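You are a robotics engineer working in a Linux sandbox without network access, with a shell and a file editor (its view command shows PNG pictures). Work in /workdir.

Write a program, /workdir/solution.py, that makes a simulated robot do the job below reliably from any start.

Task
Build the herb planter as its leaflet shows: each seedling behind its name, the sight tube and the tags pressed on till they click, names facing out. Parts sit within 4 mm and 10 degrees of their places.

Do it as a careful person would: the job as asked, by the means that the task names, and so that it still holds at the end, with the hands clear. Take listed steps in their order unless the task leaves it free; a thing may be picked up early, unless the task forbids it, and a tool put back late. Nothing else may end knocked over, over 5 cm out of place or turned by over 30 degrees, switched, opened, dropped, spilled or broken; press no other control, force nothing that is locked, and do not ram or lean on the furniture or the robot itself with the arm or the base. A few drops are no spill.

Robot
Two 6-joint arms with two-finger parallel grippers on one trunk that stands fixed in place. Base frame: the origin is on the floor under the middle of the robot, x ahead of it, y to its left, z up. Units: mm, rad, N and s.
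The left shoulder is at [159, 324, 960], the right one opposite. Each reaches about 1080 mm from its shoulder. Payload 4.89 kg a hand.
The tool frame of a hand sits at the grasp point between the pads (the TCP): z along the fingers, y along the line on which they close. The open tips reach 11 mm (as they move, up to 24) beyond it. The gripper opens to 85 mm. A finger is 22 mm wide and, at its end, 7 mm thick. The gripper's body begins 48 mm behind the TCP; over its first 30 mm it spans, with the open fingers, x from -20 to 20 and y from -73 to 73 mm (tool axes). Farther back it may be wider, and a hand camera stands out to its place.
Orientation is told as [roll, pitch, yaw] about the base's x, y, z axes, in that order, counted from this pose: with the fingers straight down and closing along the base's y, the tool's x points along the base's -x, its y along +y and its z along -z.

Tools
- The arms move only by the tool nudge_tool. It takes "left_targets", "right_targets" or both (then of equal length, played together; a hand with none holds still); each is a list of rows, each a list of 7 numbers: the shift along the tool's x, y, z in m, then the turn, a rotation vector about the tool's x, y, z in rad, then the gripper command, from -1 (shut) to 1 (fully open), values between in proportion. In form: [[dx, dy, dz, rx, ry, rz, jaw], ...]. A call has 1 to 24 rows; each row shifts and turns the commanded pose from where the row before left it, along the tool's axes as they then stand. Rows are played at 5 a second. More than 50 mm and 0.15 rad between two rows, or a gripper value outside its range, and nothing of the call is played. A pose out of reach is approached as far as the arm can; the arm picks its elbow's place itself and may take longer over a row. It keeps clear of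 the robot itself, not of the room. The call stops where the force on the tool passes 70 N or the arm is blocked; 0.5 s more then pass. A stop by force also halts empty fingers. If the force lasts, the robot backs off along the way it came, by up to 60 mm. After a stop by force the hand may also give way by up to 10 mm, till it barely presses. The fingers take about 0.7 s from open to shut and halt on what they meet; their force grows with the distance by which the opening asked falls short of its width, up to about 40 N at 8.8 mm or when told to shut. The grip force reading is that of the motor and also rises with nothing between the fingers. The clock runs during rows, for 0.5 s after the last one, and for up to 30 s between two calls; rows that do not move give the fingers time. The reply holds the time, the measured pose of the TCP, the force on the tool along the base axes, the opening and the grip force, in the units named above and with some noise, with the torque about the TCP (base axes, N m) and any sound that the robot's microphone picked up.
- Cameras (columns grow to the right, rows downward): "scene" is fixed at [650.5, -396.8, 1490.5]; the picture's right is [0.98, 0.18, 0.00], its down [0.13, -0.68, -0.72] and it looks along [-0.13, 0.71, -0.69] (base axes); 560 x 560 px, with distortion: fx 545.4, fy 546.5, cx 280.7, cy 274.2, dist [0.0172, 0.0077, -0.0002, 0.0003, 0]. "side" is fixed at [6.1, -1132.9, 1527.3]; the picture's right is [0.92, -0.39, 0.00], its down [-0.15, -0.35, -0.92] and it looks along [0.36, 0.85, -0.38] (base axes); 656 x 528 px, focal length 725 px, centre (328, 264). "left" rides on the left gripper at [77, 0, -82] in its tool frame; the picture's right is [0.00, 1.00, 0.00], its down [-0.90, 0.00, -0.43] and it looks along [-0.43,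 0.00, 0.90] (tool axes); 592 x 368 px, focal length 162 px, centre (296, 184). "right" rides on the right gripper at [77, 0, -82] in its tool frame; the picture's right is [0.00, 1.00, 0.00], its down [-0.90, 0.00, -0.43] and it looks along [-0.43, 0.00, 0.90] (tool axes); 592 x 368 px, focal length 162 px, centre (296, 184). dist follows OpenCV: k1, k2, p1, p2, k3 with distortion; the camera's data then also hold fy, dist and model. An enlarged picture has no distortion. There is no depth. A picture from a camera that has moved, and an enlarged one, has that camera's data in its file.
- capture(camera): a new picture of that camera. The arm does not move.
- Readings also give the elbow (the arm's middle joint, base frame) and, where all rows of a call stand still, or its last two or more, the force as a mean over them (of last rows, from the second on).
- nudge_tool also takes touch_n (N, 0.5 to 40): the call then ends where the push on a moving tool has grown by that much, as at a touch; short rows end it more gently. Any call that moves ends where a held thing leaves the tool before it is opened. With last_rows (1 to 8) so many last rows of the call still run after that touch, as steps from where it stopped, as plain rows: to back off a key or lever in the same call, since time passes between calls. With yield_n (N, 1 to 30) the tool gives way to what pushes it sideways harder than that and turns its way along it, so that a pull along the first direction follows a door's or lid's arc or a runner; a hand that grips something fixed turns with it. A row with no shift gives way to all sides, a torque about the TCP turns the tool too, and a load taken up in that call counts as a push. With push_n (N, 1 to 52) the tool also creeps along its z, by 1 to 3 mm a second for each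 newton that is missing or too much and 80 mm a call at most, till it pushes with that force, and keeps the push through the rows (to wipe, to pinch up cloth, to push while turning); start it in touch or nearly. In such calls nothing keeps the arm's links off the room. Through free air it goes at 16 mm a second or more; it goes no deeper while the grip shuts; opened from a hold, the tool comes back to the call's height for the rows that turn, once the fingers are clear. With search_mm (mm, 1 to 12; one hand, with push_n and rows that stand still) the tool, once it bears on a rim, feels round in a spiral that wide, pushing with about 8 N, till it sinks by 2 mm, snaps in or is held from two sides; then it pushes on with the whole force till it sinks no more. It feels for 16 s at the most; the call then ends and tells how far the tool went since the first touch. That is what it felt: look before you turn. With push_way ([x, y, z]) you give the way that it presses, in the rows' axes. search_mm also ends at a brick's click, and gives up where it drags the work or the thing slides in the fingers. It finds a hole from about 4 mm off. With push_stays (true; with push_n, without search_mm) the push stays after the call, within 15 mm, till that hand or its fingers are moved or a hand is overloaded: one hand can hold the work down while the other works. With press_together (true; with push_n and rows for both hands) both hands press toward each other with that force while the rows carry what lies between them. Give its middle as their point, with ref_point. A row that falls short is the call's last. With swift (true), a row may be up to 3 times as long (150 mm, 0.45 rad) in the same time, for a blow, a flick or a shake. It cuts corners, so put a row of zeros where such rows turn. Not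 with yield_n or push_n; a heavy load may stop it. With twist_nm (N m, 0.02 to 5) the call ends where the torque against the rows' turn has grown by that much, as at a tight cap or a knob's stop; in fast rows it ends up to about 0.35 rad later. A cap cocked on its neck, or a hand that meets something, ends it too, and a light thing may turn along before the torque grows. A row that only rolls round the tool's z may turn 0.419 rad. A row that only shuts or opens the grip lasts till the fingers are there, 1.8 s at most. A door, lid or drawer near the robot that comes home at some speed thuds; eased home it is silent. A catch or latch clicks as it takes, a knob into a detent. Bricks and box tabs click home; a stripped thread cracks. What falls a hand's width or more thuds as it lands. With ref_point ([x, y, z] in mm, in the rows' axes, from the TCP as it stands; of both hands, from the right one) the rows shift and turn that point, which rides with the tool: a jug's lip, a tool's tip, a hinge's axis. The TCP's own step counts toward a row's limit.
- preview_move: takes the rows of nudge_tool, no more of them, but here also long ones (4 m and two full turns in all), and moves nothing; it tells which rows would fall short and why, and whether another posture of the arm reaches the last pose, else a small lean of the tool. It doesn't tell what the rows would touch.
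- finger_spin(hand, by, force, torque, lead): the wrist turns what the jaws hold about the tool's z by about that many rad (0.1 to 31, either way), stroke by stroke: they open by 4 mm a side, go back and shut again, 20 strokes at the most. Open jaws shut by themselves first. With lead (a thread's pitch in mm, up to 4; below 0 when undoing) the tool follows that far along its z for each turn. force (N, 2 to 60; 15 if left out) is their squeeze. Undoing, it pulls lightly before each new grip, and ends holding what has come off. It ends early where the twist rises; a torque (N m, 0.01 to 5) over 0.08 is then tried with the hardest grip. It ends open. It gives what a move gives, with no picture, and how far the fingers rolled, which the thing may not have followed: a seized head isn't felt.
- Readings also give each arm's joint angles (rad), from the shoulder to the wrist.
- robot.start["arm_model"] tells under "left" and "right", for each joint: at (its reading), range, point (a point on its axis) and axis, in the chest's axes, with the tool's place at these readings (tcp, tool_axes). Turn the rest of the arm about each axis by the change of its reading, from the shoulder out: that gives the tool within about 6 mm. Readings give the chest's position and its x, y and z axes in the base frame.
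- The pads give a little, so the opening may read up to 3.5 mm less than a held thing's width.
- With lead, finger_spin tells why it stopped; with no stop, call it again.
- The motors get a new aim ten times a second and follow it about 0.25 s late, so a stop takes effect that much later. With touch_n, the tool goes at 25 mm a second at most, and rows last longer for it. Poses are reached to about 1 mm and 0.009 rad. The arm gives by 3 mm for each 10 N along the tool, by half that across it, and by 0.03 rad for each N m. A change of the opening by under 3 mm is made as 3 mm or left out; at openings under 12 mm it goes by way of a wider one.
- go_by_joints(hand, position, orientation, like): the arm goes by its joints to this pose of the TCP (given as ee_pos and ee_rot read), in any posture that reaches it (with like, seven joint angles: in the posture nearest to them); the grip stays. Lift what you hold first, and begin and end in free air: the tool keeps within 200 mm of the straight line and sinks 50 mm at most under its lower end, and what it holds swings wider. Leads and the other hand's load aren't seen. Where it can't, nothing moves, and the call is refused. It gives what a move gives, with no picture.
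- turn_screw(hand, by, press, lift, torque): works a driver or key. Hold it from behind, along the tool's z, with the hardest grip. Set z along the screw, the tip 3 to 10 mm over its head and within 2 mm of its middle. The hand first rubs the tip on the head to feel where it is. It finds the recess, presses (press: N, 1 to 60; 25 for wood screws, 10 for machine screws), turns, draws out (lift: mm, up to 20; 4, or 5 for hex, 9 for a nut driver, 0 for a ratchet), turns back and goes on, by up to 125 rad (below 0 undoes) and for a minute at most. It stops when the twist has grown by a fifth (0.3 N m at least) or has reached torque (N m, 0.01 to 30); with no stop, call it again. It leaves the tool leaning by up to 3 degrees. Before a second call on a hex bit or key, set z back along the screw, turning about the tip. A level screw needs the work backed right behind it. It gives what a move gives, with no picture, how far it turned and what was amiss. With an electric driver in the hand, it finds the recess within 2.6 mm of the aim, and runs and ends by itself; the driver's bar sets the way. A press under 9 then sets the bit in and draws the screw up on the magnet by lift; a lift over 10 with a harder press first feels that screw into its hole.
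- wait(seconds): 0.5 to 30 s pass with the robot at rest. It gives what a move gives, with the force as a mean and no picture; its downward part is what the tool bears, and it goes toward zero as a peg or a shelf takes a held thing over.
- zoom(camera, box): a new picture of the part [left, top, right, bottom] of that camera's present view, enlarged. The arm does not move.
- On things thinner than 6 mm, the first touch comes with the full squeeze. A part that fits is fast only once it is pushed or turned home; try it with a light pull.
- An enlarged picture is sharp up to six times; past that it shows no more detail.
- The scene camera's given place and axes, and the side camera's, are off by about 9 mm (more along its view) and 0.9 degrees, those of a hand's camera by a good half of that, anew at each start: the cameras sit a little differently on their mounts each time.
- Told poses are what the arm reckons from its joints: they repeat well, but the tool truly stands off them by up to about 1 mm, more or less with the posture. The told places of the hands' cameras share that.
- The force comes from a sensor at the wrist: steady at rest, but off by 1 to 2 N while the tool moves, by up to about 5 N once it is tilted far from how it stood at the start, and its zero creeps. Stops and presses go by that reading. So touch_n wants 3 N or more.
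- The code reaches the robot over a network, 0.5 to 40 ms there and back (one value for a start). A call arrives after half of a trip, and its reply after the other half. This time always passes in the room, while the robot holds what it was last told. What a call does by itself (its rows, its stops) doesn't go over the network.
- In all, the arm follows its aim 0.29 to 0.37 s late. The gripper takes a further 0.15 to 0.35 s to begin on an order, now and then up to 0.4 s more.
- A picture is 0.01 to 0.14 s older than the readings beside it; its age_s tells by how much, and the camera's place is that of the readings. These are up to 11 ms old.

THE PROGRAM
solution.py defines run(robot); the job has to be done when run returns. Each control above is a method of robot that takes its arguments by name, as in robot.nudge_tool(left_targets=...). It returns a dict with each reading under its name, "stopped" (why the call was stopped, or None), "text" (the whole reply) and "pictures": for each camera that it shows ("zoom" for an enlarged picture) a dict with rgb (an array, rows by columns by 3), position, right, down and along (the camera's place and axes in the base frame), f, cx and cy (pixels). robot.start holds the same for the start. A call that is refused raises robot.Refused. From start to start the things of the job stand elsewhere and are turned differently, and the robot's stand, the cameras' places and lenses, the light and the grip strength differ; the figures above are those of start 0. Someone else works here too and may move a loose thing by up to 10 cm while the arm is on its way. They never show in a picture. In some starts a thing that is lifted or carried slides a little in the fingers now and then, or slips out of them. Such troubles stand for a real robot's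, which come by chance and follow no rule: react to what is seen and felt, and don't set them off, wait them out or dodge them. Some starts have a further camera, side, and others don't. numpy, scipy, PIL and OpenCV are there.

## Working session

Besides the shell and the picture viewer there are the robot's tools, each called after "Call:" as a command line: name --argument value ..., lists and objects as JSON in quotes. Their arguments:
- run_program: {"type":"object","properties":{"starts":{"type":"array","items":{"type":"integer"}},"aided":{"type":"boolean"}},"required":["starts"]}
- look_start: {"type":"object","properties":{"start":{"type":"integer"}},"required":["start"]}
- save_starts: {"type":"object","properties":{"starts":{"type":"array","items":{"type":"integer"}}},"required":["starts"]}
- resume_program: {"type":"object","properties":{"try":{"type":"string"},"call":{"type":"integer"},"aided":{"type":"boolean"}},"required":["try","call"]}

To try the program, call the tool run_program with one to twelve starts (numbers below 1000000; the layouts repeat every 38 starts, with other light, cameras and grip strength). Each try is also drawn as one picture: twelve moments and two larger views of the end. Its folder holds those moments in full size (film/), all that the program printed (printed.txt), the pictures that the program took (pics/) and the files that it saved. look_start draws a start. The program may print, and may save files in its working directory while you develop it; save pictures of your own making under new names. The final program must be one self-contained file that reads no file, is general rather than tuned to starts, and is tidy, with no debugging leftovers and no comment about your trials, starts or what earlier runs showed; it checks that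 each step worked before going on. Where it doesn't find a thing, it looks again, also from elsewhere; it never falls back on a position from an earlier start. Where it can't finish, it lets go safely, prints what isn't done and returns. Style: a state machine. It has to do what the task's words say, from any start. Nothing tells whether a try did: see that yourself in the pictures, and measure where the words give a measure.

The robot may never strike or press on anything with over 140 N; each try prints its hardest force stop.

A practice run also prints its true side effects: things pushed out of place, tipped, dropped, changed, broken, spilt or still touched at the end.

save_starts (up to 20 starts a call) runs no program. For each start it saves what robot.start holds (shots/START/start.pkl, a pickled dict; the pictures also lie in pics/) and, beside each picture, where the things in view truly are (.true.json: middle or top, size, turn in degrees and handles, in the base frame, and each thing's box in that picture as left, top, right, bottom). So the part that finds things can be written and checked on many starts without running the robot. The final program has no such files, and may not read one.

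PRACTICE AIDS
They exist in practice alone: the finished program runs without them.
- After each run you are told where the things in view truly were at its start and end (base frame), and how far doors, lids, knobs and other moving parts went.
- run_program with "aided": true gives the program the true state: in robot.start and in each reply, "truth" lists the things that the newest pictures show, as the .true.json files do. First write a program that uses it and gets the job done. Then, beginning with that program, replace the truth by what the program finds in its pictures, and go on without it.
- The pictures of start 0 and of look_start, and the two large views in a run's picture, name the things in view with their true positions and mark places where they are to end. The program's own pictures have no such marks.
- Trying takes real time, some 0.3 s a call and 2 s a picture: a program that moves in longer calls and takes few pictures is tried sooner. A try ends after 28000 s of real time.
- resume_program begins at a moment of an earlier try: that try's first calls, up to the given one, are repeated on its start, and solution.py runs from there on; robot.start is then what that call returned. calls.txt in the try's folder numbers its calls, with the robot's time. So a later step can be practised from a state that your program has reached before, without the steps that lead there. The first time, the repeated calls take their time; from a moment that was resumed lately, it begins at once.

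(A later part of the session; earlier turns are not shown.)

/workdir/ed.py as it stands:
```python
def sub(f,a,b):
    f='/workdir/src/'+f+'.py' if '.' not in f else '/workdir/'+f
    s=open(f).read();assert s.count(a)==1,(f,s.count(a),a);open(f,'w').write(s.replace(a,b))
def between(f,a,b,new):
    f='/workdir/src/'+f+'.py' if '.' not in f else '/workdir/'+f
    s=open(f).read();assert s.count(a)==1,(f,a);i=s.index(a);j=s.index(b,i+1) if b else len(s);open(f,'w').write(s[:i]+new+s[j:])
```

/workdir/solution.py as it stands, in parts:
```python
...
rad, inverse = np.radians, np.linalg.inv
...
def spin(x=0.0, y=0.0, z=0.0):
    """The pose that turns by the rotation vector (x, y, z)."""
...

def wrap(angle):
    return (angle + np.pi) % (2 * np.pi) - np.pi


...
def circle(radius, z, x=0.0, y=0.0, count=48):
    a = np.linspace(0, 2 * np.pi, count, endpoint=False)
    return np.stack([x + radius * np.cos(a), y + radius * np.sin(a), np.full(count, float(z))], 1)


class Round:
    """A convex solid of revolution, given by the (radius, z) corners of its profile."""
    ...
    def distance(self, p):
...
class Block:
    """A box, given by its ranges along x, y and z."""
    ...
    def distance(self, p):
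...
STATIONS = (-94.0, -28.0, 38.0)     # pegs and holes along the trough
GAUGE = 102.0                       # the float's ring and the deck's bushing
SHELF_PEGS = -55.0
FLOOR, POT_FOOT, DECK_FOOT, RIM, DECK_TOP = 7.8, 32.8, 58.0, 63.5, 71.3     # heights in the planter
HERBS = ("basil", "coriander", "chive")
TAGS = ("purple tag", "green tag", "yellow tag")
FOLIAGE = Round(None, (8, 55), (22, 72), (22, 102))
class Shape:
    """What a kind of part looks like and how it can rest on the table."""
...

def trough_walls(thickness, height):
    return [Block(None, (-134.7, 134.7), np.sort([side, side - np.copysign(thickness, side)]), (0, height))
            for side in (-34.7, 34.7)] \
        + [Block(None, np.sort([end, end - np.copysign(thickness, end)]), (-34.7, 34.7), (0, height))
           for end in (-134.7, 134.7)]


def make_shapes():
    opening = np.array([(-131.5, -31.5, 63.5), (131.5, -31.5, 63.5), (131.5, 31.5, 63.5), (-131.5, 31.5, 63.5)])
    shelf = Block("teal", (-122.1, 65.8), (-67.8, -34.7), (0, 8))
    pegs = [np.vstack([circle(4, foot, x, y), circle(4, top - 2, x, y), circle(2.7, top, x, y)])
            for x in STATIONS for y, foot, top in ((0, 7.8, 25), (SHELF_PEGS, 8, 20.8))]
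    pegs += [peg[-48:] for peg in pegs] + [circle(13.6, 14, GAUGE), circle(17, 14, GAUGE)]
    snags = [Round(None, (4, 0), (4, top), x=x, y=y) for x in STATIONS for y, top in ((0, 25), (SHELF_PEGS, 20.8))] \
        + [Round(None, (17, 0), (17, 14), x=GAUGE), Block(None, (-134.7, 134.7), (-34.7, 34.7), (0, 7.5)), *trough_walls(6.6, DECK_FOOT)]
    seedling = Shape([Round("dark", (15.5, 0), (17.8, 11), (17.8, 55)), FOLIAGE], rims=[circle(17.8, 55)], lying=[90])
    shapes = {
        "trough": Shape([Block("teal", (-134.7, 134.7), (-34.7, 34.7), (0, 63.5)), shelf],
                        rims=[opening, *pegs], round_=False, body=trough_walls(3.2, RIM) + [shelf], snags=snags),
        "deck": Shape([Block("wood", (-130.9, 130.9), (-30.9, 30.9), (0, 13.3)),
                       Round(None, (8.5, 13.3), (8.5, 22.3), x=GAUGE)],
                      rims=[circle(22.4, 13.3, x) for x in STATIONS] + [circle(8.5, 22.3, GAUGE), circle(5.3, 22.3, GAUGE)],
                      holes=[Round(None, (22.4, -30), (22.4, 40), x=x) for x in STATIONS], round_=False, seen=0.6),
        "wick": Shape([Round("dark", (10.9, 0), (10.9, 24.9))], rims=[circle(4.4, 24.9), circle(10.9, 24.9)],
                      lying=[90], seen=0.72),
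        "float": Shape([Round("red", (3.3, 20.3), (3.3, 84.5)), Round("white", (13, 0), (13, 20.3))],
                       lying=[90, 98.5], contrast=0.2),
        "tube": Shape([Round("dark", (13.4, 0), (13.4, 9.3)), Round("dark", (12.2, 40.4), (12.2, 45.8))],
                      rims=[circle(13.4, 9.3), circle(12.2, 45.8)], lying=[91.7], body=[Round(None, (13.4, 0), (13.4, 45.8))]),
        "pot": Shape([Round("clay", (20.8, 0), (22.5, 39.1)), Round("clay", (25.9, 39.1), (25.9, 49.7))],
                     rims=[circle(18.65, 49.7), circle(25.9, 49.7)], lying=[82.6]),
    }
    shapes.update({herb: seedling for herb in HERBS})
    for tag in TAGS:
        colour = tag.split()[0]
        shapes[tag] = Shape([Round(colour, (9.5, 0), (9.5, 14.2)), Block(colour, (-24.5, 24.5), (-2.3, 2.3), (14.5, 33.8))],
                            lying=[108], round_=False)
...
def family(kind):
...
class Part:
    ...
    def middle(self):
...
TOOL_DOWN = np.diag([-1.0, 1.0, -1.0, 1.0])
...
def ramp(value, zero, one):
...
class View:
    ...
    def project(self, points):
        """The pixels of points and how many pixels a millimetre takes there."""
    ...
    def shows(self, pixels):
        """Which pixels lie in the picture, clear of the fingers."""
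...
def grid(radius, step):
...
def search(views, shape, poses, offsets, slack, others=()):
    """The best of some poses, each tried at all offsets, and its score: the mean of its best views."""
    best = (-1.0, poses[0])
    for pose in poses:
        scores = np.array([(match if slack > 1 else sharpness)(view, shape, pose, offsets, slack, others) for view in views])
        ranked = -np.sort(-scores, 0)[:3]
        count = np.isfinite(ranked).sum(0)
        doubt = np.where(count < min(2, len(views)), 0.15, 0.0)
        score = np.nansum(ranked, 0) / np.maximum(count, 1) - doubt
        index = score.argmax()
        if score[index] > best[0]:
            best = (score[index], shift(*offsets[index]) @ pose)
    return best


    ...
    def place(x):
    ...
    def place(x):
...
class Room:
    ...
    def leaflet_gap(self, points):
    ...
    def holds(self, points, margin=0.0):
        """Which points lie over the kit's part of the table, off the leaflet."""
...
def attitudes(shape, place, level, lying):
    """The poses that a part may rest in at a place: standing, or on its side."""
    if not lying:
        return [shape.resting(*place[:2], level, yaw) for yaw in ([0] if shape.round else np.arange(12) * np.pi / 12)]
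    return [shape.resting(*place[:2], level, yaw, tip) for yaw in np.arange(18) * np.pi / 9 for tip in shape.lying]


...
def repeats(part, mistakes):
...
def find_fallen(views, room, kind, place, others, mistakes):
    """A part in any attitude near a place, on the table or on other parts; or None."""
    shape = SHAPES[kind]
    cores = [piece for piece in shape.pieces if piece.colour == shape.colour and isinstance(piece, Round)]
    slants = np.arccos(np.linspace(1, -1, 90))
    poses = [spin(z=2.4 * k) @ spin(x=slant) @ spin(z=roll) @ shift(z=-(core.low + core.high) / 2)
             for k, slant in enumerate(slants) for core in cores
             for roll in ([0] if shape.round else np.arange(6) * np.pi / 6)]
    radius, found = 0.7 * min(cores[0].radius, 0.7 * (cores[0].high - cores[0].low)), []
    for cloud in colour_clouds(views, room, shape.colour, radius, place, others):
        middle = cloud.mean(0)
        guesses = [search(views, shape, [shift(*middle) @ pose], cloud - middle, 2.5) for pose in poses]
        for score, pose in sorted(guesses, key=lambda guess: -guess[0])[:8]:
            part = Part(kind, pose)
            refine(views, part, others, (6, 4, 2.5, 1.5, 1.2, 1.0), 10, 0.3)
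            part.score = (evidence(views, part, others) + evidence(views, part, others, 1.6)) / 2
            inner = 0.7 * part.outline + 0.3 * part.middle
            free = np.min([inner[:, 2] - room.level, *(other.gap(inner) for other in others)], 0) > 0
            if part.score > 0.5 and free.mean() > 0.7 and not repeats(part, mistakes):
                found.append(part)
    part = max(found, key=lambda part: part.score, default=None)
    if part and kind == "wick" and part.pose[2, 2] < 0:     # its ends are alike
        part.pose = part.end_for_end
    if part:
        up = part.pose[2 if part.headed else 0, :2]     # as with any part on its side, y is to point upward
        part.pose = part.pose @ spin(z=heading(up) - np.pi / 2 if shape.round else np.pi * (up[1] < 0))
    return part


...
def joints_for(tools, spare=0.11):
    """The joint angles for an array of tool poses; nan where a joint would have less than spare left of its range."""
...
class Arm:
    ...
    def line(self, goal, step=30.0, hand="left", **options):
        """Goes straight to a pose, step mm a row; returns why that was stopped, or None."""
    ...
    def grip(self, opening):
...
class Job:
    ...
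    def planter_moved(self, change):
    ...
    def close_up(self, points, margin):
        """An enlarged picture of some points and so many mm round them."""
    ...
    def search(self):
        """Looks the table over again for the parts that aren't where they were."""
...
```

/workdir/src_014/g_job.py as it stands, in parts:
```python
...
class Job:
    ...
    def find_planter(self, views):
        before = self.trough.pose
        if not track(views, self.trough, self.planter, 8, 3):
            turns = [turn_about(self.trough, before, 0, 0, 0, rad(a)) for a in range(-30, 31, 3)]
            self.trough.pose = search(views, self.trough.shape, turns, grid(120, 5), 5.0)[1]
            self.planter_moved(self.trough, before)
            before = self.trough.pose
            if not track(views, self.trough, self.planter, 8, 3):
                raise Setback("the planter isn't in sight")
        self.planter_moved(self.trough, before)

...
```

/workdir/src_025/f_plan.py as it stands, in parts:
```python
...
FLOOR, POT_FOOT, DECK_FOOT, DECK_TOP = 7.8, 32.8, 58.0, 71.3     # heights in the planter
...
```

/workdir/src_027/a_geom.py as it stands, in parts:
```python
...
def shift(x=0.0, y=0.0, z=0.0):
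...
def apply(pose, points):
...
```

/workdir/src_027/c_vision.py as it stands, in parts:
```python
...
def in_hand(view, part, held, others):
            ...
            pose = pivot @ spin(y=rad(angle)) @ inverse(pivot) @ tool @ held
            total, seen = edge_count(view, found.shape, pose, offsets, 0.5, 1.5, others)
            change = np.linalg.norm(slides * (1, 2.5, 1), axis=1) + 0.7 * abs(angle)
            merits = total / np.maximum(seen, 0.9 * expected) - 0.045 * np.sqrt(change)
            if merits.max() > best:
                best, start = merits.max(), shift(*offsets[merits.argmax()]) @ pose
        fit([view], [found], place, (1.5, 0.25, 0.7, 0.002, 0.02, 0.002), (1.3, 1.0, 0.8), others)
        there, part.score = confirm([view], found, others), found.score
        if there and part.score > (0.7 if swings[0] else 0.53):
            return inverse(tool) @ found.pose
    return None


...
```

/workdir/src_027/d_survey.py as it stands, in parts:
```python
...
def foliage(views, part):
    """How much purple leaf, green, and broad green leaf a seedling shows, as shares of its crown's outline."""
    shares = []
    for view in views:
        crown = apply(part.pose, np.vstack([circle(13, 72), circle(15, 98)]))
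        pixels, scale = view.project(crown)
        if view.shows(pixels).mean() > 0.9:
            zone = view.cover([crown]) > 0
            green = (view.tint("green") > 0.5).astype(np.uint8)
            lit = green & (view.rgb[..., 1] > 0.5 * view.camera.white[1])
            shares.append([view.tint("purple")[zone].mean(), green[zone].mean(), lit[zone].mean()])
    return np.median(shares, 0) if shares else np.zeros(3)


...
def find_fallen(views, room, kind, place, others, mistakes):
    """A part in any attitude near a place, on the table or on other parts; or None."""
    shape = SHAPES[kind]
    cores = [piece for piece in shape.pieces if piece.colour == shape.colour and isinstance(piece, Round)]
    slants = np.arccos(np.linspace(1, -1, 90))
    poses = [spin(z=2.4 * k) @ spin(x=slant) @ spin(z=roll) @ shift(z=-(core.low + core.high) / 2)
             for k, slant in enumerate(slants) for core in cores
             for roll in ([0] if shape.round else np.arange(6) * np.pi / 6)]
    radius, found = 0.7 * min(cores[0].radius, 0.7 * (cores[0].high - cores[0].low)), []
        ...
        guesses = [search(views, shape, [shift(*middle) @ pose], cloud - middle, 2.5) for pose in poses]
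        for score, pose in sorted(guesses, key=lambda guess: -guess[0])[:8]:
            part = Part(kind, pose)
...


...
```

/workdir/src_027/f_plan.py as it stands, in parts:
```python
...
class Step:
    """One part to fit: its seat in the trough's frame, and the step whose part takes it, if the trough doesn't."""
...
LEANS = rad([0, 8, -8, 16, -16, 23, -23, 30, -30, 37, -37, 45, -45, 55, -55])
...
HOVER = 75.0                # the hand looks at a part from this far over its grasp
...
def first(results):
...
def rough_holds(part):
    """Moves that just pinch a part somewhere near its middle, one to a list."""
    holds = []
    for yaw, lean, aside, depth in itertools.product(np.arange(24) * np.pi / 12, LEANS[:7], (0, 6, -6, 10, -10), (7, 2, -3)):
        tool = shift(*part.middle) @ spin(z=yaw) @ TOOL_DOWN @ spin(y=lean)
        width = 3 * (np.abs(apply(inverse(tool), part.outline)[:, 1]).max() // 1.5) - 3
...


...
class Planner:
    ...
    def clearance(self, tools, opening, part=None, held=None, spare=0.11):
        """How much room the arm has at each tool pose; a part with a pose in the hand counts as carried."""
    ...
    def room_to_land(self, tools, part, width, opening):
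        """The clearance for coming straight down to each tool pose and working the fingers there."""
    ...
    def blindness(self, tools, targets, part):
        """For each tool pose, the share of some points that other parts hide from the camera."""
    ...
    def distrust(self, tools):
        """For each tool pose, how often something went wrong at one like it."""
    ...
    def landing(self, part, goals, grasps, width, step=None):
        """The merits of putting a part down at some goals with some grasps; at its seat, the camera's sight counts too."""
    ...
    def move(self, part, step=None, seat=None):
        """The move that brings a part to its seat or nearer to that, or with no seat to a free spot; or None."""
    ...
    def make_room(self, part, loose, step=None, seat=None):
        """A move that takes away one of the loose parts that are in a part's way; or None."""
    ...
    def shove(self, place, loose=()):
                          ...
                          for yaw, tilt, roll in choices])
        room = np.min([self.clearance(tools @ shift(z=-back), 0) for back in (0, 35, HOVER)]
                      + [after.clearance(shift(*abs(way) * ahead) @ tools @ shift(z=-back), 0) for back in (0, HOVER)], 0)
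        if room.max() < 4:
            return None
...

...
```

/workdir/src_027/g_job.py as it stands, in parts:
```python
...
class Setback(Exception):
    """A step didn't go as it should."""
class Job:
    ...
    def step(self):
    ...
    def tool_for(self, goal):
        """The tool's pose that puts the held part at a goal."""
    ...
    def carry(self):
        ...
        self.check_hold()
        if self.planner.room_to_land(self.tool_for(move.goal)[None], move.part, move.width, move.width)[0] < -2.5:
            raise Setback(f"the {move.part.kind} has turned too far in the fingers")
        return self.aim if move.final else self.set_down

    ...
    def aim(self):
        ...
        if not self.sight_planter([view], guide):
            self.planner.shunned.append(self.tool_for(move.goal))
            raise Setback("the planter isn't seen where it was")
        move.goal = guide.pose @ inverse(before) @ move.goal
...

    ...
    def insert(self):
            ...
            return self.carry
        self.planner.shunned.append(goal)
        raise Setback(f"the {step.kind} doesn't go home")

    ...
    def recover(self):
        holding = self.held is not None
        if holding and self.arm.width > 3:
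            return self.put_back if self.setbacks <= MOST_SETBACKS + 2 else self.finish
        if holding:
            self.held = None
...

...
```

```bash
cd /workdir && python3 - <<'E'
from ed import *
sub('g_job',"""        if self.planner.room_to_land(self.tool_for(move.goal)[None], move.part, move.width, move.width)[0] < -2.5:
""","""        landing = shift(z=4) @ self.tool_for(move.goal)
        if self.planner.room_to_land(landing[None], move.part, move.width, move.width)[0] < -2:
""")
sub('g_job',"""            self.planner.shunned.append(self.tool_for(move.goal))
            raise Setback("the planter isn't seen where it was")""","""            raise Setback("the planter isn't seen where it was")""")
sub('g_job',"""        self.planner.shunned.append(goal)
        raise Setback(f"the {step.kind} doesn't go home")""","""        raise Setback(f"the {step.kind} doesn't go home")""")
sub('g_job',"""        if holding and self.arm.width > 3:
""","""        if holding and self.arm.width > 3:
            self.planner.shunned.append(self.tool_for(self.move.goal))
""")
sub('c_vision',"""        if there and part.score > (0.7 if swings[0] else 0.53):
""","""        still = np.abs(found.outline - apply(tool @ held, found.shape.solid)).max() < 2
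        if there and (still or part.score > (0.7 if swings[0] else 0.53)):
""")
E
for d in runs/02[0-57]_start* runs/01[89]_start*; do grep -H -E "slipped|thud" $d/log.txt | cut -c1-170; done 2>/dev/null | sed 's/runs\///; s/log.txt//' | head -80
```

```text
020_start36/:     #718 {} the held thing left the tool ['heard: thud'] off [-38.6  28.3 115.1] F [0.7, -2.4, -0.1] w 16.0
020_start36/:** 972 s setback in carry: the yellow tag slipped
020_start6/:** 616 s setback in grasp: the basil slipped
021_start10/:     #172 {}  ['heard: thud'] off [ 0.3 -0.4 88.8] F [0.2, 0.5, 0.0] w 31.5
021_start10/:** 263 s setback in carry: the wick slipped
021_start11/:     #240 {}  ['heard: thud'] off [-109.9   10.3   61.8] F [0.0, 0.3, -0.5] w 72.5
021_start11/:** 346 s setback in carry: the deck slipped
021_start11/:** 699 s setback in carry: the basil slipped
021_start16/:     #136 {}  ['heard: thud'] off [-13.6  -7.3 152.9] F [0.2, -0.6, 0.1] w 32.0
021_start16/:** 209 s setback in carry: the wick slipped
021_start16/:** 483 s setback in carry: the wick slipped
021_start16/:     #645 {}  ['heard: thud'] off [-0.1 -0.5 73.6] F [0.5, 0.2, -0.2] w 45.1
021_start16/:** 929 s setback in carry: the basil slipped
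021_start16/:     #730 {}  ['heard: thud'] off [-0.4 -0.  73.9] F [0.7, -0.4, 0.3] w 45.6
021_start16/:** 1041 s setback in carry: the coriander slipped
021_start16/:     #813 {}  ['heard: thud'] off [  47.1 -112.   124.8] F [0.7, 0.1, -0.2] w 45.6
021_start16/:** 1151 s setback in carry: the chive slipped
021_start17/:** 200 s setback in carry: the wick slipped
021_start17/:** 312 s setback in carry: the wick slipped
021_start17/:** 608 s setback in carry: the pot slipped
021_start17/:** 712 s setback in carry: the pot slipped
021_start17/:** 1057 s setback in carry: the purple tag slipped
021_start18/:     #261 {}  ['heard: thud'] off [-133.8  -29.6  175.1] F [-0.3, 0.5, 0.2] w 32.0
021_start18/:** 407 s setback in carry: the wick slipped
021_start20/:** 151 s setback in carry: the wick slipped
021_start20/:** 547 s setback in carry: the tube slipped
021_start21/:** 207 s setback in carry: the wick slipped
021_start22/:** 429 s setback in carry: the float slipped
021_start22/:** 606 s setback in carry: the tube slipped
021_start4/:** 160 s setback in carry: the wick slipped
021_start4/:     #228 {}  ['heard: thud'] off [ 0.3  0.8 88.1] F [-0.2, -0.1, 0.4] w 32.0
021_start4/:** 342 s setback in carry: the wick slipped
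021_start5/:     #102 {}  ['heard: thud'] off [-53.7  22.3 121.1] F [0.1, 0.2, 0.2] w 31.3
021_start5/:** 159 s setback in carry: the wick slipped
021_start5/:** 307 s setback in carry: the wick slipped
022_start25/:** 928 s setback in grasp: the yellow tag slipped
022_start38/:** 514 s setback in grasp: the pot slipped
024_start27/:     #816 {}  ['heard: thud']  F [-0.6, 0.1, -0.8] w 85.2
027_start48/:** 496 s setback in grasp: the deck slipped
027_start48/:     #463 {'touch_n': 10} the held thing left the tool ['heard: thud'] off [ 0.  -0.4 80.6] F [0.8, 0.2, 0.1] w 21.6
027_start48/:** 652 s setback in carry: the tube slipped
027_start56/:** 664 s setback in carry: the tube slipped
027_start80/:     #101 {} the held thing left the tool ['heard: thud'] off [-171.  -194.2  112.8] F [-0.4, -0.2, -0.1] w 18.4
027_start80/:     #819 {} the held thing left the tool ['heard: thud'] off [  0.9  -0.5 116.9] F [0.5, 0.2, -0.6] w 37.6
027_start80/:** 1104 s setback in carry: the purple tag slipped
019_start32/:     #356 {}  ['heard: thud'] off [ 0.5  1.  95.1] F [-1.2, -0.8, -2.0] w 22.8
```

```bash
cd /workdir && awk 'length>120{print FILENAME": "FNR": "length": "$0}' src/*.py; cat build.py; python3 -m pyflakes --version 2>&1 | head -1
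```

```text
src/b_kit.py: 61: 137:         + [Round(None, (17, 0), (17, 14), x=GAUGE), Block(None, (-134.7, 134.7), (-34.7, 34.7), (0, 7.5)), *trough_walls(6.6, DECK_FOOT)]
src/b_kit.py: 68: 124:                       rims=[circle(22.4, 13.3, x) for x in STATIONS] + [circle(8.5, 22.3, GAUGE), circle(5.3, 22.3, GAUGE)],
src/b_kit.py: 75: 127:                       rims=[circle(13.4, 9.3), circle(12.2, 45.8)], lying=[91.7], body=[Round(None, (13.4, 0), (13.4, 45.8))]),
src/b_kit.py: 82: 124:         shapes[tag] = Shape([Round(colour, (9.5, 0), (9.5, 14.2)), Block(colour, (-24.5, 24.5), (-2.3, 2.3), (14.5, 33.8))],
src/c_vision.py: 14: 129:     "yellow": lambda r, b, l: ramp(b + 0.8 * r, -0.33, -0.46) * ramp(r, -0.12, -0.02) * ramp(r, 0.5, 0.38) * ramp(l, -2.3, -1.8),
src/c_vision.py: 213: 125:         scores = np.array([(match if slack > 1 else sharpness)(view, shape, pose, offsets, slack, others) for view in views])
src/c_vision.py: 271: 123:         merit = np.sqrt(contrast) * border * peak * view.shows(line[:, 6:-6]) * (1 - 0.3 * np.abs(steps[6:-6]) / steps[-7])
src/d_survey.py: 53: 126:         return view.shows(view.project(point)[0]) and self.leaflet_gap(np.linspace(point, view.pose[:3, 3], 80)[4:]).min() > 0
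src/d_survey.py: 204: 123:         return [part for part in parts if part.score > 0.41 and room.holds(part.middle)[0] and not repeats(part, mistakes)]
src/d_survey.py: 210: 121:             if left[part.kind] and all(other.distance(core).min() > 0 and np.linalg.norm(other.middle - part.middle) > 20
src/d_survey.py: 233: 121:     """Clouds of points near a place, round each of which the pictures show a ball of a colour that no known part has."""
src/d_survey.py: 235: 125:     cells = np.stack(np.meshgrid(place[0] + steps, place[1] + steps, room.level + np.arange(3, 130, 4.0), indexing="ij"), -1)
src/d_survey.py: 236: 122:     known = [apply(part.pose, piece.vertices) for part in others for piece in part.shape.pieces if piece.colour == colour]
src/d_survey.py: 301: 122:     names = max(itertools.permutations(herbs, len(seedlings)), key=lambda order: sum(m[h] for m, h in zip(merits, order)))
src/f_plan.py: 19: 123:     seedlings = [Step(herb, (x, 0, POT_FOOT + 4), POT_FOOT + 49.7, pot, 12) for herb, x, pot in zip(HERBS, STATIONS, pots)]
src/f_plan.py: 123: 125:     for yaw, lean, aside, depth in itertools.product(np.arange(24) * np.pi / 12, LEANS[:7], (0, 6, -6, 10, -10), (7, 2, -3)):
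src/f_plan.py: 232: 143:                 merits = np.minimum(gaps, 3 * gaps - 5) - cost - 0.5 * np.abs(joints_for(tools)[:, 5] - self.roll) - 8 * self.distrust(tools) \
src/f_plan.py: 245: 123:         """The merits of putting a part down at some goals with some grasps; at its seat, the camera's sight counts too."""
src/f_plan.py: 257: 133:         turns, leans = np.array(list(itertools.product(grip.turns or np.arange(12) * np.pi / 6, LEANS[np.abs(LEANS) < grip.lean]))).T
src/f_plan.py: 334: 121:         """Where a held part can go: back to its place on the table, or to a free spot, at worst as it hangs; or None."""
src/f_plan.py: 359: 126:         return first(self.move(other) for other in in_way) or first(self.make_room(other, others) for other in in_way if step)
src/f_plan.py: 376: 122:                       + [after.clearance(shift(*abs(way) * ahead) @ tools @ shift(z=-back), 0) for back in (0, HOVER)], 0)
src/g_job.py: 67: 125:         return [part for part in self.loose if self.trough.distance(np.array([[*part.middle[:2], self.room.level + 4]])) < 0]
src/g_job.py: 138: 125:         poses = np.array([shift(*spot, self.room.level + height) @ spin(z=yaw) @ TOOL_DOWN @ spin(y=tilt) for spot in spots])
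src/g_job.py: 241: 121:             seats = [Part(kind, self.trough.pose @ step.seat) for step in self.todo if family(step.kind) == family(kind)]
src/g_job.py: 249: 124:         """Looks near a place for the missing parts: as they are guessed to lie, then in any way; tells whether it could."""
src/g_job.py: 265: 121:             self.planter_moved(search(views, self.trough.shape, turns, grid(120, 5), 5.0)[1] @ inverse(self.trough.pose))
src/g_job.py: 412: 122:         roomy = [opening for opening in openings if self.planner.room_to_land(tool, move.part, opening, opening)[0] > 1.5]
src/g_job.py: 441: 121:         view = self.close_up(*((guide.outline, 8) if step.kind == "deck" else (apply(self.trough.pose, step.entry), 60)))
src/g_job.py: 474: 121:         if step.kind == "wick" and step.catch < self.proud < step.lead - 0.6:   # the peg's tip is in, but the felt binds
src/g_job.py: 511: 122:         """Lets go. Unless the part has clicked home, looks whether it sits: from there, and if need be from all round."""
import sys,glob
files=sorted(glob.glob('src/[a-%s]_*.py'%sys.argv[1]))+sys.argv[2:]
open('solution.py','w').write('\n\n'.join(open(f).read().strip('\n')+'\n' for f in files))
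compile(open('solution.py').read(),'solution.py','exec')
python3.13: No module named pyflakes
```

```bash
cd /workdir && python3 - <<'E'
from ed import *
# ---- kit
between('b_kit',"def trough_walls(","    seedling = Shape(",'''def trough_walls(thickness, height):
    length, width = (-134.7, 134.7), (-34.7, 34.7)
    sides = [Block(None, length, y, (0, height)) for y in ((-34.7, thickness - 34.7), (34.7 - thickness, 34.7))]
    ends = [Block(None, x, width, (0, height)) for x in ((-134.7, thickness - 134.7), (134.7 - thickness, 134.7))]
    return sides + ends


def trough_shape():
    box = Block("teal", (-134.7, 134.7), (-34.7, 34.7), (0, RIM))
    floor = Block(None, (-134.7, 134.7), (-34.7, 34.7), (0, 7.5))
    shelf = Block("teal", (-122.1, 65.8), (-67.8, -34.7), (0, 8))
    mouth = np.array([(-131.5, -31.5, RIM), (131.5, -31.5, RIM), (131.5, 31.5, RIM), (-131.5, 31.5, RIM)])
    places = [(x, y, foot, top) for x in STATIONS for y, foot, top in ((0, FLOOR, 25), (SHELF_PEGS, 8, 20.8))]
    tips = [circle(2.7, top, x, y) for x, y, _, top in places]
    pegs = [np.vstack([circle(4, foot, x, y), circle(4, top - 2, x, y), circle(2.7, top, x, y)])
            for x, y, foot, top in places]
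    snags = [Round(None, (4, 0), (4, top), x=x, y=y) for x, y, _, top in places]
    snags += [Round(None, (17, 0), (17, 14), x=GAUGE), floor, *trough_walls(6.6, DECK_FOOT)]
    return Shape([box, shelf], rims=[mouth, *pegs, *tips, circle(13.6, 14, GAUGE), circle(17, 14, GAUGE)],
                 round_=False, body=[*trough_walls(3.2, RIM), shelf], snags=snags)


def deck_shape():
    board = Block("wood", (-130.9, 130.9), (-30.9, 30.9), (0, 13.3))
    bushing = Round(None, (8.5, 13.3), (8.5, 22.3), x=GAUGE)
    rims = [circle(22.4, 13.3, x) for x in STATIONS] + [circle(8.5, 22.3, GAUGE), circle(5.3, 22.3, GAUGE)]
    holes = [Round(None, (22.4, -30), (22.4, 40), x=x) for x in STATIONS]
    return Shape([board, bushing], rims=rims, holes=holes, round_=False, seen=0.6)


def tag_shape(colour):
    socket, plate = Round(colour, (9.5, 0), (9.5, 14.2)), Block(colour, (-24.5, 24.5), (-2.3, 2.3), (14.5, 33.8))
    return Shape([socket, plate], lying=[108], round_=False)


''')
between('b_kit',"    seedling = Shape(","KIT = ",'''SEEDLING = Shape([Round("dark", (15.5, 0), (17.8, 11), (17.8, 55)), FOLIAGE], rims=[circle(17.8, 55)], lying=[90])
SHAPES = {
    "trough": trough_shape(),
    "deck": deck_shape(),
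    "wick": Shape([Round("dark", (10.9, 0), (10.9, 24.9))], rims=[circle(4.4, 24.9), circle(10.9, 24.9)],
                  lying=[90], seen=0.72),
    "float": Shape([Round("red", (3.3, 20.3), (3.3, 84.5)), Round("white", (13, 0), (13, 20.3))],
                   lying=[90, 98.5], contrast=0.2),
    "tube": Shape([Round("dark", (13.4, 0), (13.4, 9.3)), Round("dark", (12.2, 40.4), (12.2, 45.8))],
                  rims=[circle(13.4, 9.3), circle(12.2, 45.8)], lying=[91.7],
                  body=[Round(None, (13.4, 0), (13.4, 45.8))]),
    "pot": Shape([Round("clay", (20.8, 0), (22.5, 39.1)), Round("clay", (25.9, 39.1), (25.9, 49.7))],
                 rims=[circle(18.65, 49.7), circle(25.9, 49.7)], lying=[82.6]),
    **{herb: SEEDLING for herb in HERBS},
    **{tag: tag_shape(tag.split()[0]) for tag in TAGS},
}
''')
# ---- vision
sub('c_vision',"""ramp(r, -0.12, -0.02) * ramp(r, 0.5, 0.38) * ramp(l, -2.3, -1.8),""","""ramp(r, -0.12, -0.02) * ramp(r, 0.5, 0.38)
    * ramp(l, -2.3, -1.8),""")
sub('c_vision',"""    best = (-1.0, poses[0])
    for pose in poses:
        scores = np.array([(match if slack > 1 else sharpness)(view, shape, pose, offsets, slack, others) for view in views])
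""","""    best, judge = (-1.0, poses[0]), match if slack > 1 else sharpness
    for pose in poses:
        scores = np.array([judge(view, shape, pose, offsets, slack, others) for view in views])
""")
sub('c_vision',"""        merit = np.sqrt(contrast) * border * peak * view.shows(line[:, 6:-6]) * (1 - 0.3 * np.abs(steps[6:-6]) / steps[-7])
""","""        nearness = 1 - 0.3 * np.abs(steps[6:-6]) / steps[-7]
        merit = np.sqrt(contrast) * border * peak * view.shows(line[:, 6:-6]) * nearness
""")
# ---- survey
sub('d_survey',"""        return view.shows(view.project(point)[0]) and self.leaflet_gap(np.linspace(point, view.pose[:3, 3], 80)[4:]).min() > 0
""","""        ray = np.linspace(point, view.pose[:3, 3], 80)[4:]
        return view.shows(view.project(point)[0]) and self.leaflet_gap(ray).min() > 0
""")
sub('d_survey',"""        return [part for part in parts if part.score > 0.41 and room.holds(part.middle)[0] and not repeats(part, mistakes)]
""","""        return [part for part in parts
                if part.score > 0.41 and room.holds(part.middle)[0] and not repeats(part, mistakes)]
""")
sub('d_survey',"""            if left[part.kind] and all(other.distance(core).min() > 0 and np.linalg.norm(other.middle - part.middle) > 20
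                                       for other in chosen + list(fixed)):
""","""            apart = all(other.distance(core).min() > 0 and np.linalg.norm(other.middle - part.middle) > 20
                        for other in chosen + list(fixed))
            if left[part.kind] and apart:
""")
sub('d_survey','''    """Clouds of points near a place, round each of which the pictures show a ball of a colour that no known part has."""
    steps = np.arange(-92, 93, 4.0)
    cells = np.stack(np.meshgrid(place[0] + steps, place[1] + steps, room.level + np.arange(3, 130, 4.0), indexing="ij"), -1)
    known = [apply(part.pose, piece.vertices) for part in others for piece in part.shape.pieces if piece.colour == colour]
''','''    """Clouds of points near a place, round each of which the pictures show a ball of a colour, off the known parts."""
    steps, heights = np.arange(-92, 93, 4.0), np.arange(3, 130, 4.0)
    cells = np.stack(np.meshgrid(place[0] + steps, place[1] + steps, room.level + heights, indexing="ij"), -1)
    known = [apply(part.pose, piece.vertices)
             for part in others for piece in part.shape.pieces if piece.colour == colour]
''')
sub('d_survey',"""    names = max(itertools.permutations(herbs, len(seedlings)), key=lambda order: sum(m[h] for m, h in zip(merits, order)))
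""","""    orders = itertools.permutations(herbs, len(seedlings))
    names = max(orders, key=lambda order: sum(merit[herb] for merit, herb in zip(merits, order)))
""")
# ---- plan
sub('f_plan',"""    seedlings = [Step(herb, (x, 0, POT_FOOT + 4), POT_FOOT + 49.7, pot, 12) for herb, x, pot in zip(HERBS, STATIONS, pots)]
""","""    seedlings = [Step(herb, (x, 0, POT_FOOT + 4), POT_FOOT + 49.7, pot, 12)
                 for herb, x, pot in zip(HERBS, STATIONS, pots)]
""")
sub('f_plan',"""    holds = []
    for yaw, lean, aside, depth in itertools.product(np.arange(24) * np.pi / 12, LEANS[:7], (0, 6, -6, 10, -10), (7, 2, -3)):
""","""    holds = []
    for yaw, lean, aside, depth in itertools.product(full_turn(24), LEANS[:7], (0, 6, -6, 10, -10), (7, 2, -3)):
""")
sub('f_plan',"""                merits = np.minimum(gaps, 3 * gaps - 5) - cost - 0.5 * np.abs(joints_for(tools)[:, 5] - self.roll) - 8 * self.distrust(tools) \\
                    - 3 * self.blindness(tools, marks, part) - 4 * self.blindness(shift(z=HOVER) @ tools, marks, part) \\
                    - 30 * np.abs(tools[:, 2, 1])
""","""                blind = 3 * self.blindness(tools, marks, part) + 4 * self.blindness(shift(z=HOVER) @ tools, marks, part)
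                awkward = 0.5 * np.abs(joints_for(tools)[:, 5] - self.roll) + 30 * np.abs(tools[:, 2, 1])
                merits = np.minimum(gaps, 3 * gaps - 5) - cost - blind - awkward - 8 * self.distrust(tools)
""")
sub('f_plan','''"""The merits of putting a part down at some goals with some grasps; at its seat, the camera's sight counts too."""''','''"""The merits of putting a part down at some goals with some grasps; at a seat, the camera's sight counts."""''')
sub('f_plan',"""        turns, leans = np.array(list(itertools.product(grip.turns or np.arange(12) * np.pi / 6, LEANS[np.abs(LEANS) < grip.lean]))).T
""","""        choices = itertools.product(grip.turns or full_turn(12), LEANS[np.abs(LEANS) < grip.lean])
        turns, leans = np.array(list(choices)).T
""")
sub('f_plan','''"""Where a held part can go: back to its place on the table, or to a free spot, at worst as it hangs; or None."""''','''"""Where a held part can go: back to its place, or to a free spot, at worst as it hangs; or None."""''')
sub('f_plan',"""        return first(self.move(other) for other in in_way) or first(self.make_room(other, others) for other in in_way if step)
""","""        return first(self.move(other) for other in in_way) \\
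            or first(self.make_room(other, others) for other in in_way if step)
""")
sub('f_plan',"""        room = np.min([self.clearance(tools @ shift(z=-back), 0) for back in (0, 35, HOVER)]
                      + [after.clearance(shift(*abs(way) * ahead) @ tools @ shift(z=-back), 0) for back in (0, HOVER)], 0)
""","""        ends = shift(*abs(way) * ahead) @ tools
        room = np.min([self.clearance(tools @ shift(z=-back), 0) for back in (0, 35, HOVER)]
                      + [after.clearance(ends @ shift(z=-back), 0) for back in (0, HOVER)], 0)
""")
s=open('src/f_plan.py').read()
s=s.replace("np.arange(12) * np.pi / 6","full_turn(12)").replace("np.arange(24) * np.pi / 12","full_turn(24)")
open('src/f_plan.py','w').write(s)
sub('a_geom',"""def wrap(angle):
    return (angle + np.pi) % (2 * np.pi) - np.pi
""","""def full_turn(count):
    return np.linspace(0, 2 * np.pi, count, endpoint=False)
""")
sub('a_geom',"a = np.linspace(0, 2 * np.pi, count, endpoint=False)","a = full_turn(count)")
sub('d_survey',"np.arange(18) * np.pi / 9","full_turn(18)")
sub('d_survey',"np.arange(12) * np.pi / 12","full_turn(12) / 2")
sub('d_survey',"np.arange(6) * np.pi / 6","full_turn(6) / 2")
# ---- job
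sub('g_job',"""        return [part for part in self.loose if self.trough.distance(np.array([[*part.middle[:2], self.room.level + 4]])) < 0]
""","""        low = self.room.level + 4
        return [part for part in self.loose if self.trough.distance(np.array([[*part.middle[:2], low]])) < 0]
""")
sub('g_job',"""        poses = np.array([shift(*spot, self.room.level + height) @ spin(z=yaw) @ TOOL_DOWN @ spin(y=tilt) for spot in spots])
""","""        turned = spin(z=yaw) @ TOOL_DOWN @ spin(y=tilt)
        poses = np.array([shift(*spot, self.room.level + height) @ turned for spot in spots])
""")
sub('g_job',"""            seats = [Part(kind, self.trough.pose @ step.seat) for step in self.todo if family(step.kind) == family(kind)]
""","""            seats = [Part(kind, self.trough.pose @ step.seat)
                     for step in self.todo if family(step.kind) == family(kind)]
""")
sub('g_job','''"""Looks near a place for the missing parts: as they are guessed to lie, then in any way; tells whether it could."""''','''"""Looks near a place for the missing parts, as guessed and then in any attitude; tells whether it could."""''')
sub('g_job',"""            self.planter_moved(search(views, self.trough.shape, turns, grid(120, 5), 5.0)[1] @ inverse(self.trough.pose))
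""","""            pose = search(views, self.trough.shape, turns, grid(120, 5), 5.0)[1]
            self.planter_moved(pose @ inverse(self.trough.pose))
""")
sub('g_job',"""        roomy = [opening for opening in openings if self.planner.room_to_land(tool, move.part, opening, opening)[0] > 1.5]
""","""        roomy = [width for width in openings if self.planner.room_to_land(tool, move.part, width, width)[0] > 1.5]
""")
sub('g_job',"""        view = self.close_up(*((guide.outline, 8) if step.kind == "deck" else (apply(self.trough.pose, step.entry), 60)))
""","""        entry = apply(self.trough.pose, step.entry)
        view = self.close_up(guide.outline, 8) if step.kind == "deck" else self.close_up(entry, 60)
""")
sub('g_job',"# the peg's tip is in, but the felt binds","# the peg is in, but the felt binds")
sub('g_job','''"""Lets go. Unless the part has clicked home, looks whether it sits: from there, and if need be from all round."""''','''"""Lets go. Unless the part has clicked home, looks whether it sits, if need be from all round."""''')
E
grep -n "wrap(" src/*.py *.py | head; awk 'length>120{print FILENAME": "FNR": "length": "$0}' src/*.py
python3 build.py g && python3 - <<'E'
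import ast,re,collections
src=open('/workdir/solution.py').read();t=ast.parse(src)
names=collections.Counter(re.findall(r'[A-Za-z_]\w*',src))
defs=set()
for n in ast.walk(t):
    if isinstance(n,(ast.FunctionDef,ast.ClassDef)): defs.add(n.name)
    if isinstance(n,ast.Name) and isinstance(n.ctx,ast.Store): defs.add(n.id)
    if isinstance(n,ast.Attribute) and isinstance(n.ctx,ast.Store): defs.add(n.attr)
    if isinstance(n,ast.arg): defs.add(n.arg)
print([d for d in defs if names[d]<2])
# unused locals
for f in ast.walk(t):
    if isinstance(f,ast.FunctionDef):
        st={n.id for n in ast.walk(f) if isinstance(n,ast.Name) and isinstance(n.ctx,ast.Store)}|{a.arg for a in f.args.args}
        ld={n.id for n in ast.walk(f) if isinstance(n,ast.Name) and isinstance(n.ctx,ast.Load)}
        u=st-ld-{'_','self'}
        if u: print(f.name,u)
E
python3 - <<'E'
import glob,numpy as np
def load(d):
    g={}
    for f in sorted(glob.glob(d+'/[a-g]_*.py')): exec(open(f).read(),g)
    return g
a,b=load('/workdir/src_027'),load('/workdir/src')
for k in a['SHAPES']:
    s,t=a['SHAPES'][k],b['SHAPES'][k]
    ok=np.allclose(s.solid,t.solid) and np.allclose(s.skin,t.skin) and len(s.rims)==len(t.rims) and all(np.allclose(x,y) for x,y in zip(s.rims,t.rims)) and len(s.snags)==len(t.snags) and all(np.allclose(x.vertices,y.vertices) for x,y in zip(s.snags,t.snags)) and (s.seen,s.contrast,s.lying,s.round)==(t.seen,t.contrast,t.lying,t.round)
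    print(k,ok,end='; ')
E
```

```text
dev.py:69:def _wrap(name):
dev.py:97:for _n in 'survey search approach grasp carry aim insert set_down release recover finish read_tag slide_leaflet put_back take_stock search_closely'.split(): _wrap(_n)
solution.py:38:def wrap(angle):
solution.py:2238:def _wrap(name):
solution.py:2266:for _n in 'survey search approach grasp carry aim insert set_down release recover finish read_tag slide_leaflet put_back take_stock search_closely'.split(): _wrap(_n)
[]
foliage {'scale'}
find_fallen {'score'}
trough True; deck True; wick True; float True; tube True; pot True; basil True; coriander True; chive True; purple tag True; green tag True; yellow tag True; leaflet True; 
```

```bash
cd /workdir && python3 - <<'E'
from ed import *
sub('d_survey',"""        pixels, scale = view.project(crown)
        if view.shows(pixels).mean() > 0.9:""","""        if view.shows(view.project(crown)[0]).mean() > 0.9:""")
sub('d_survey',"for score, pose in sorted(guesses","for _, pose in sorted(guesses")
E
python3 build.py g truth.py dev.py
```

```text
(no output)
```

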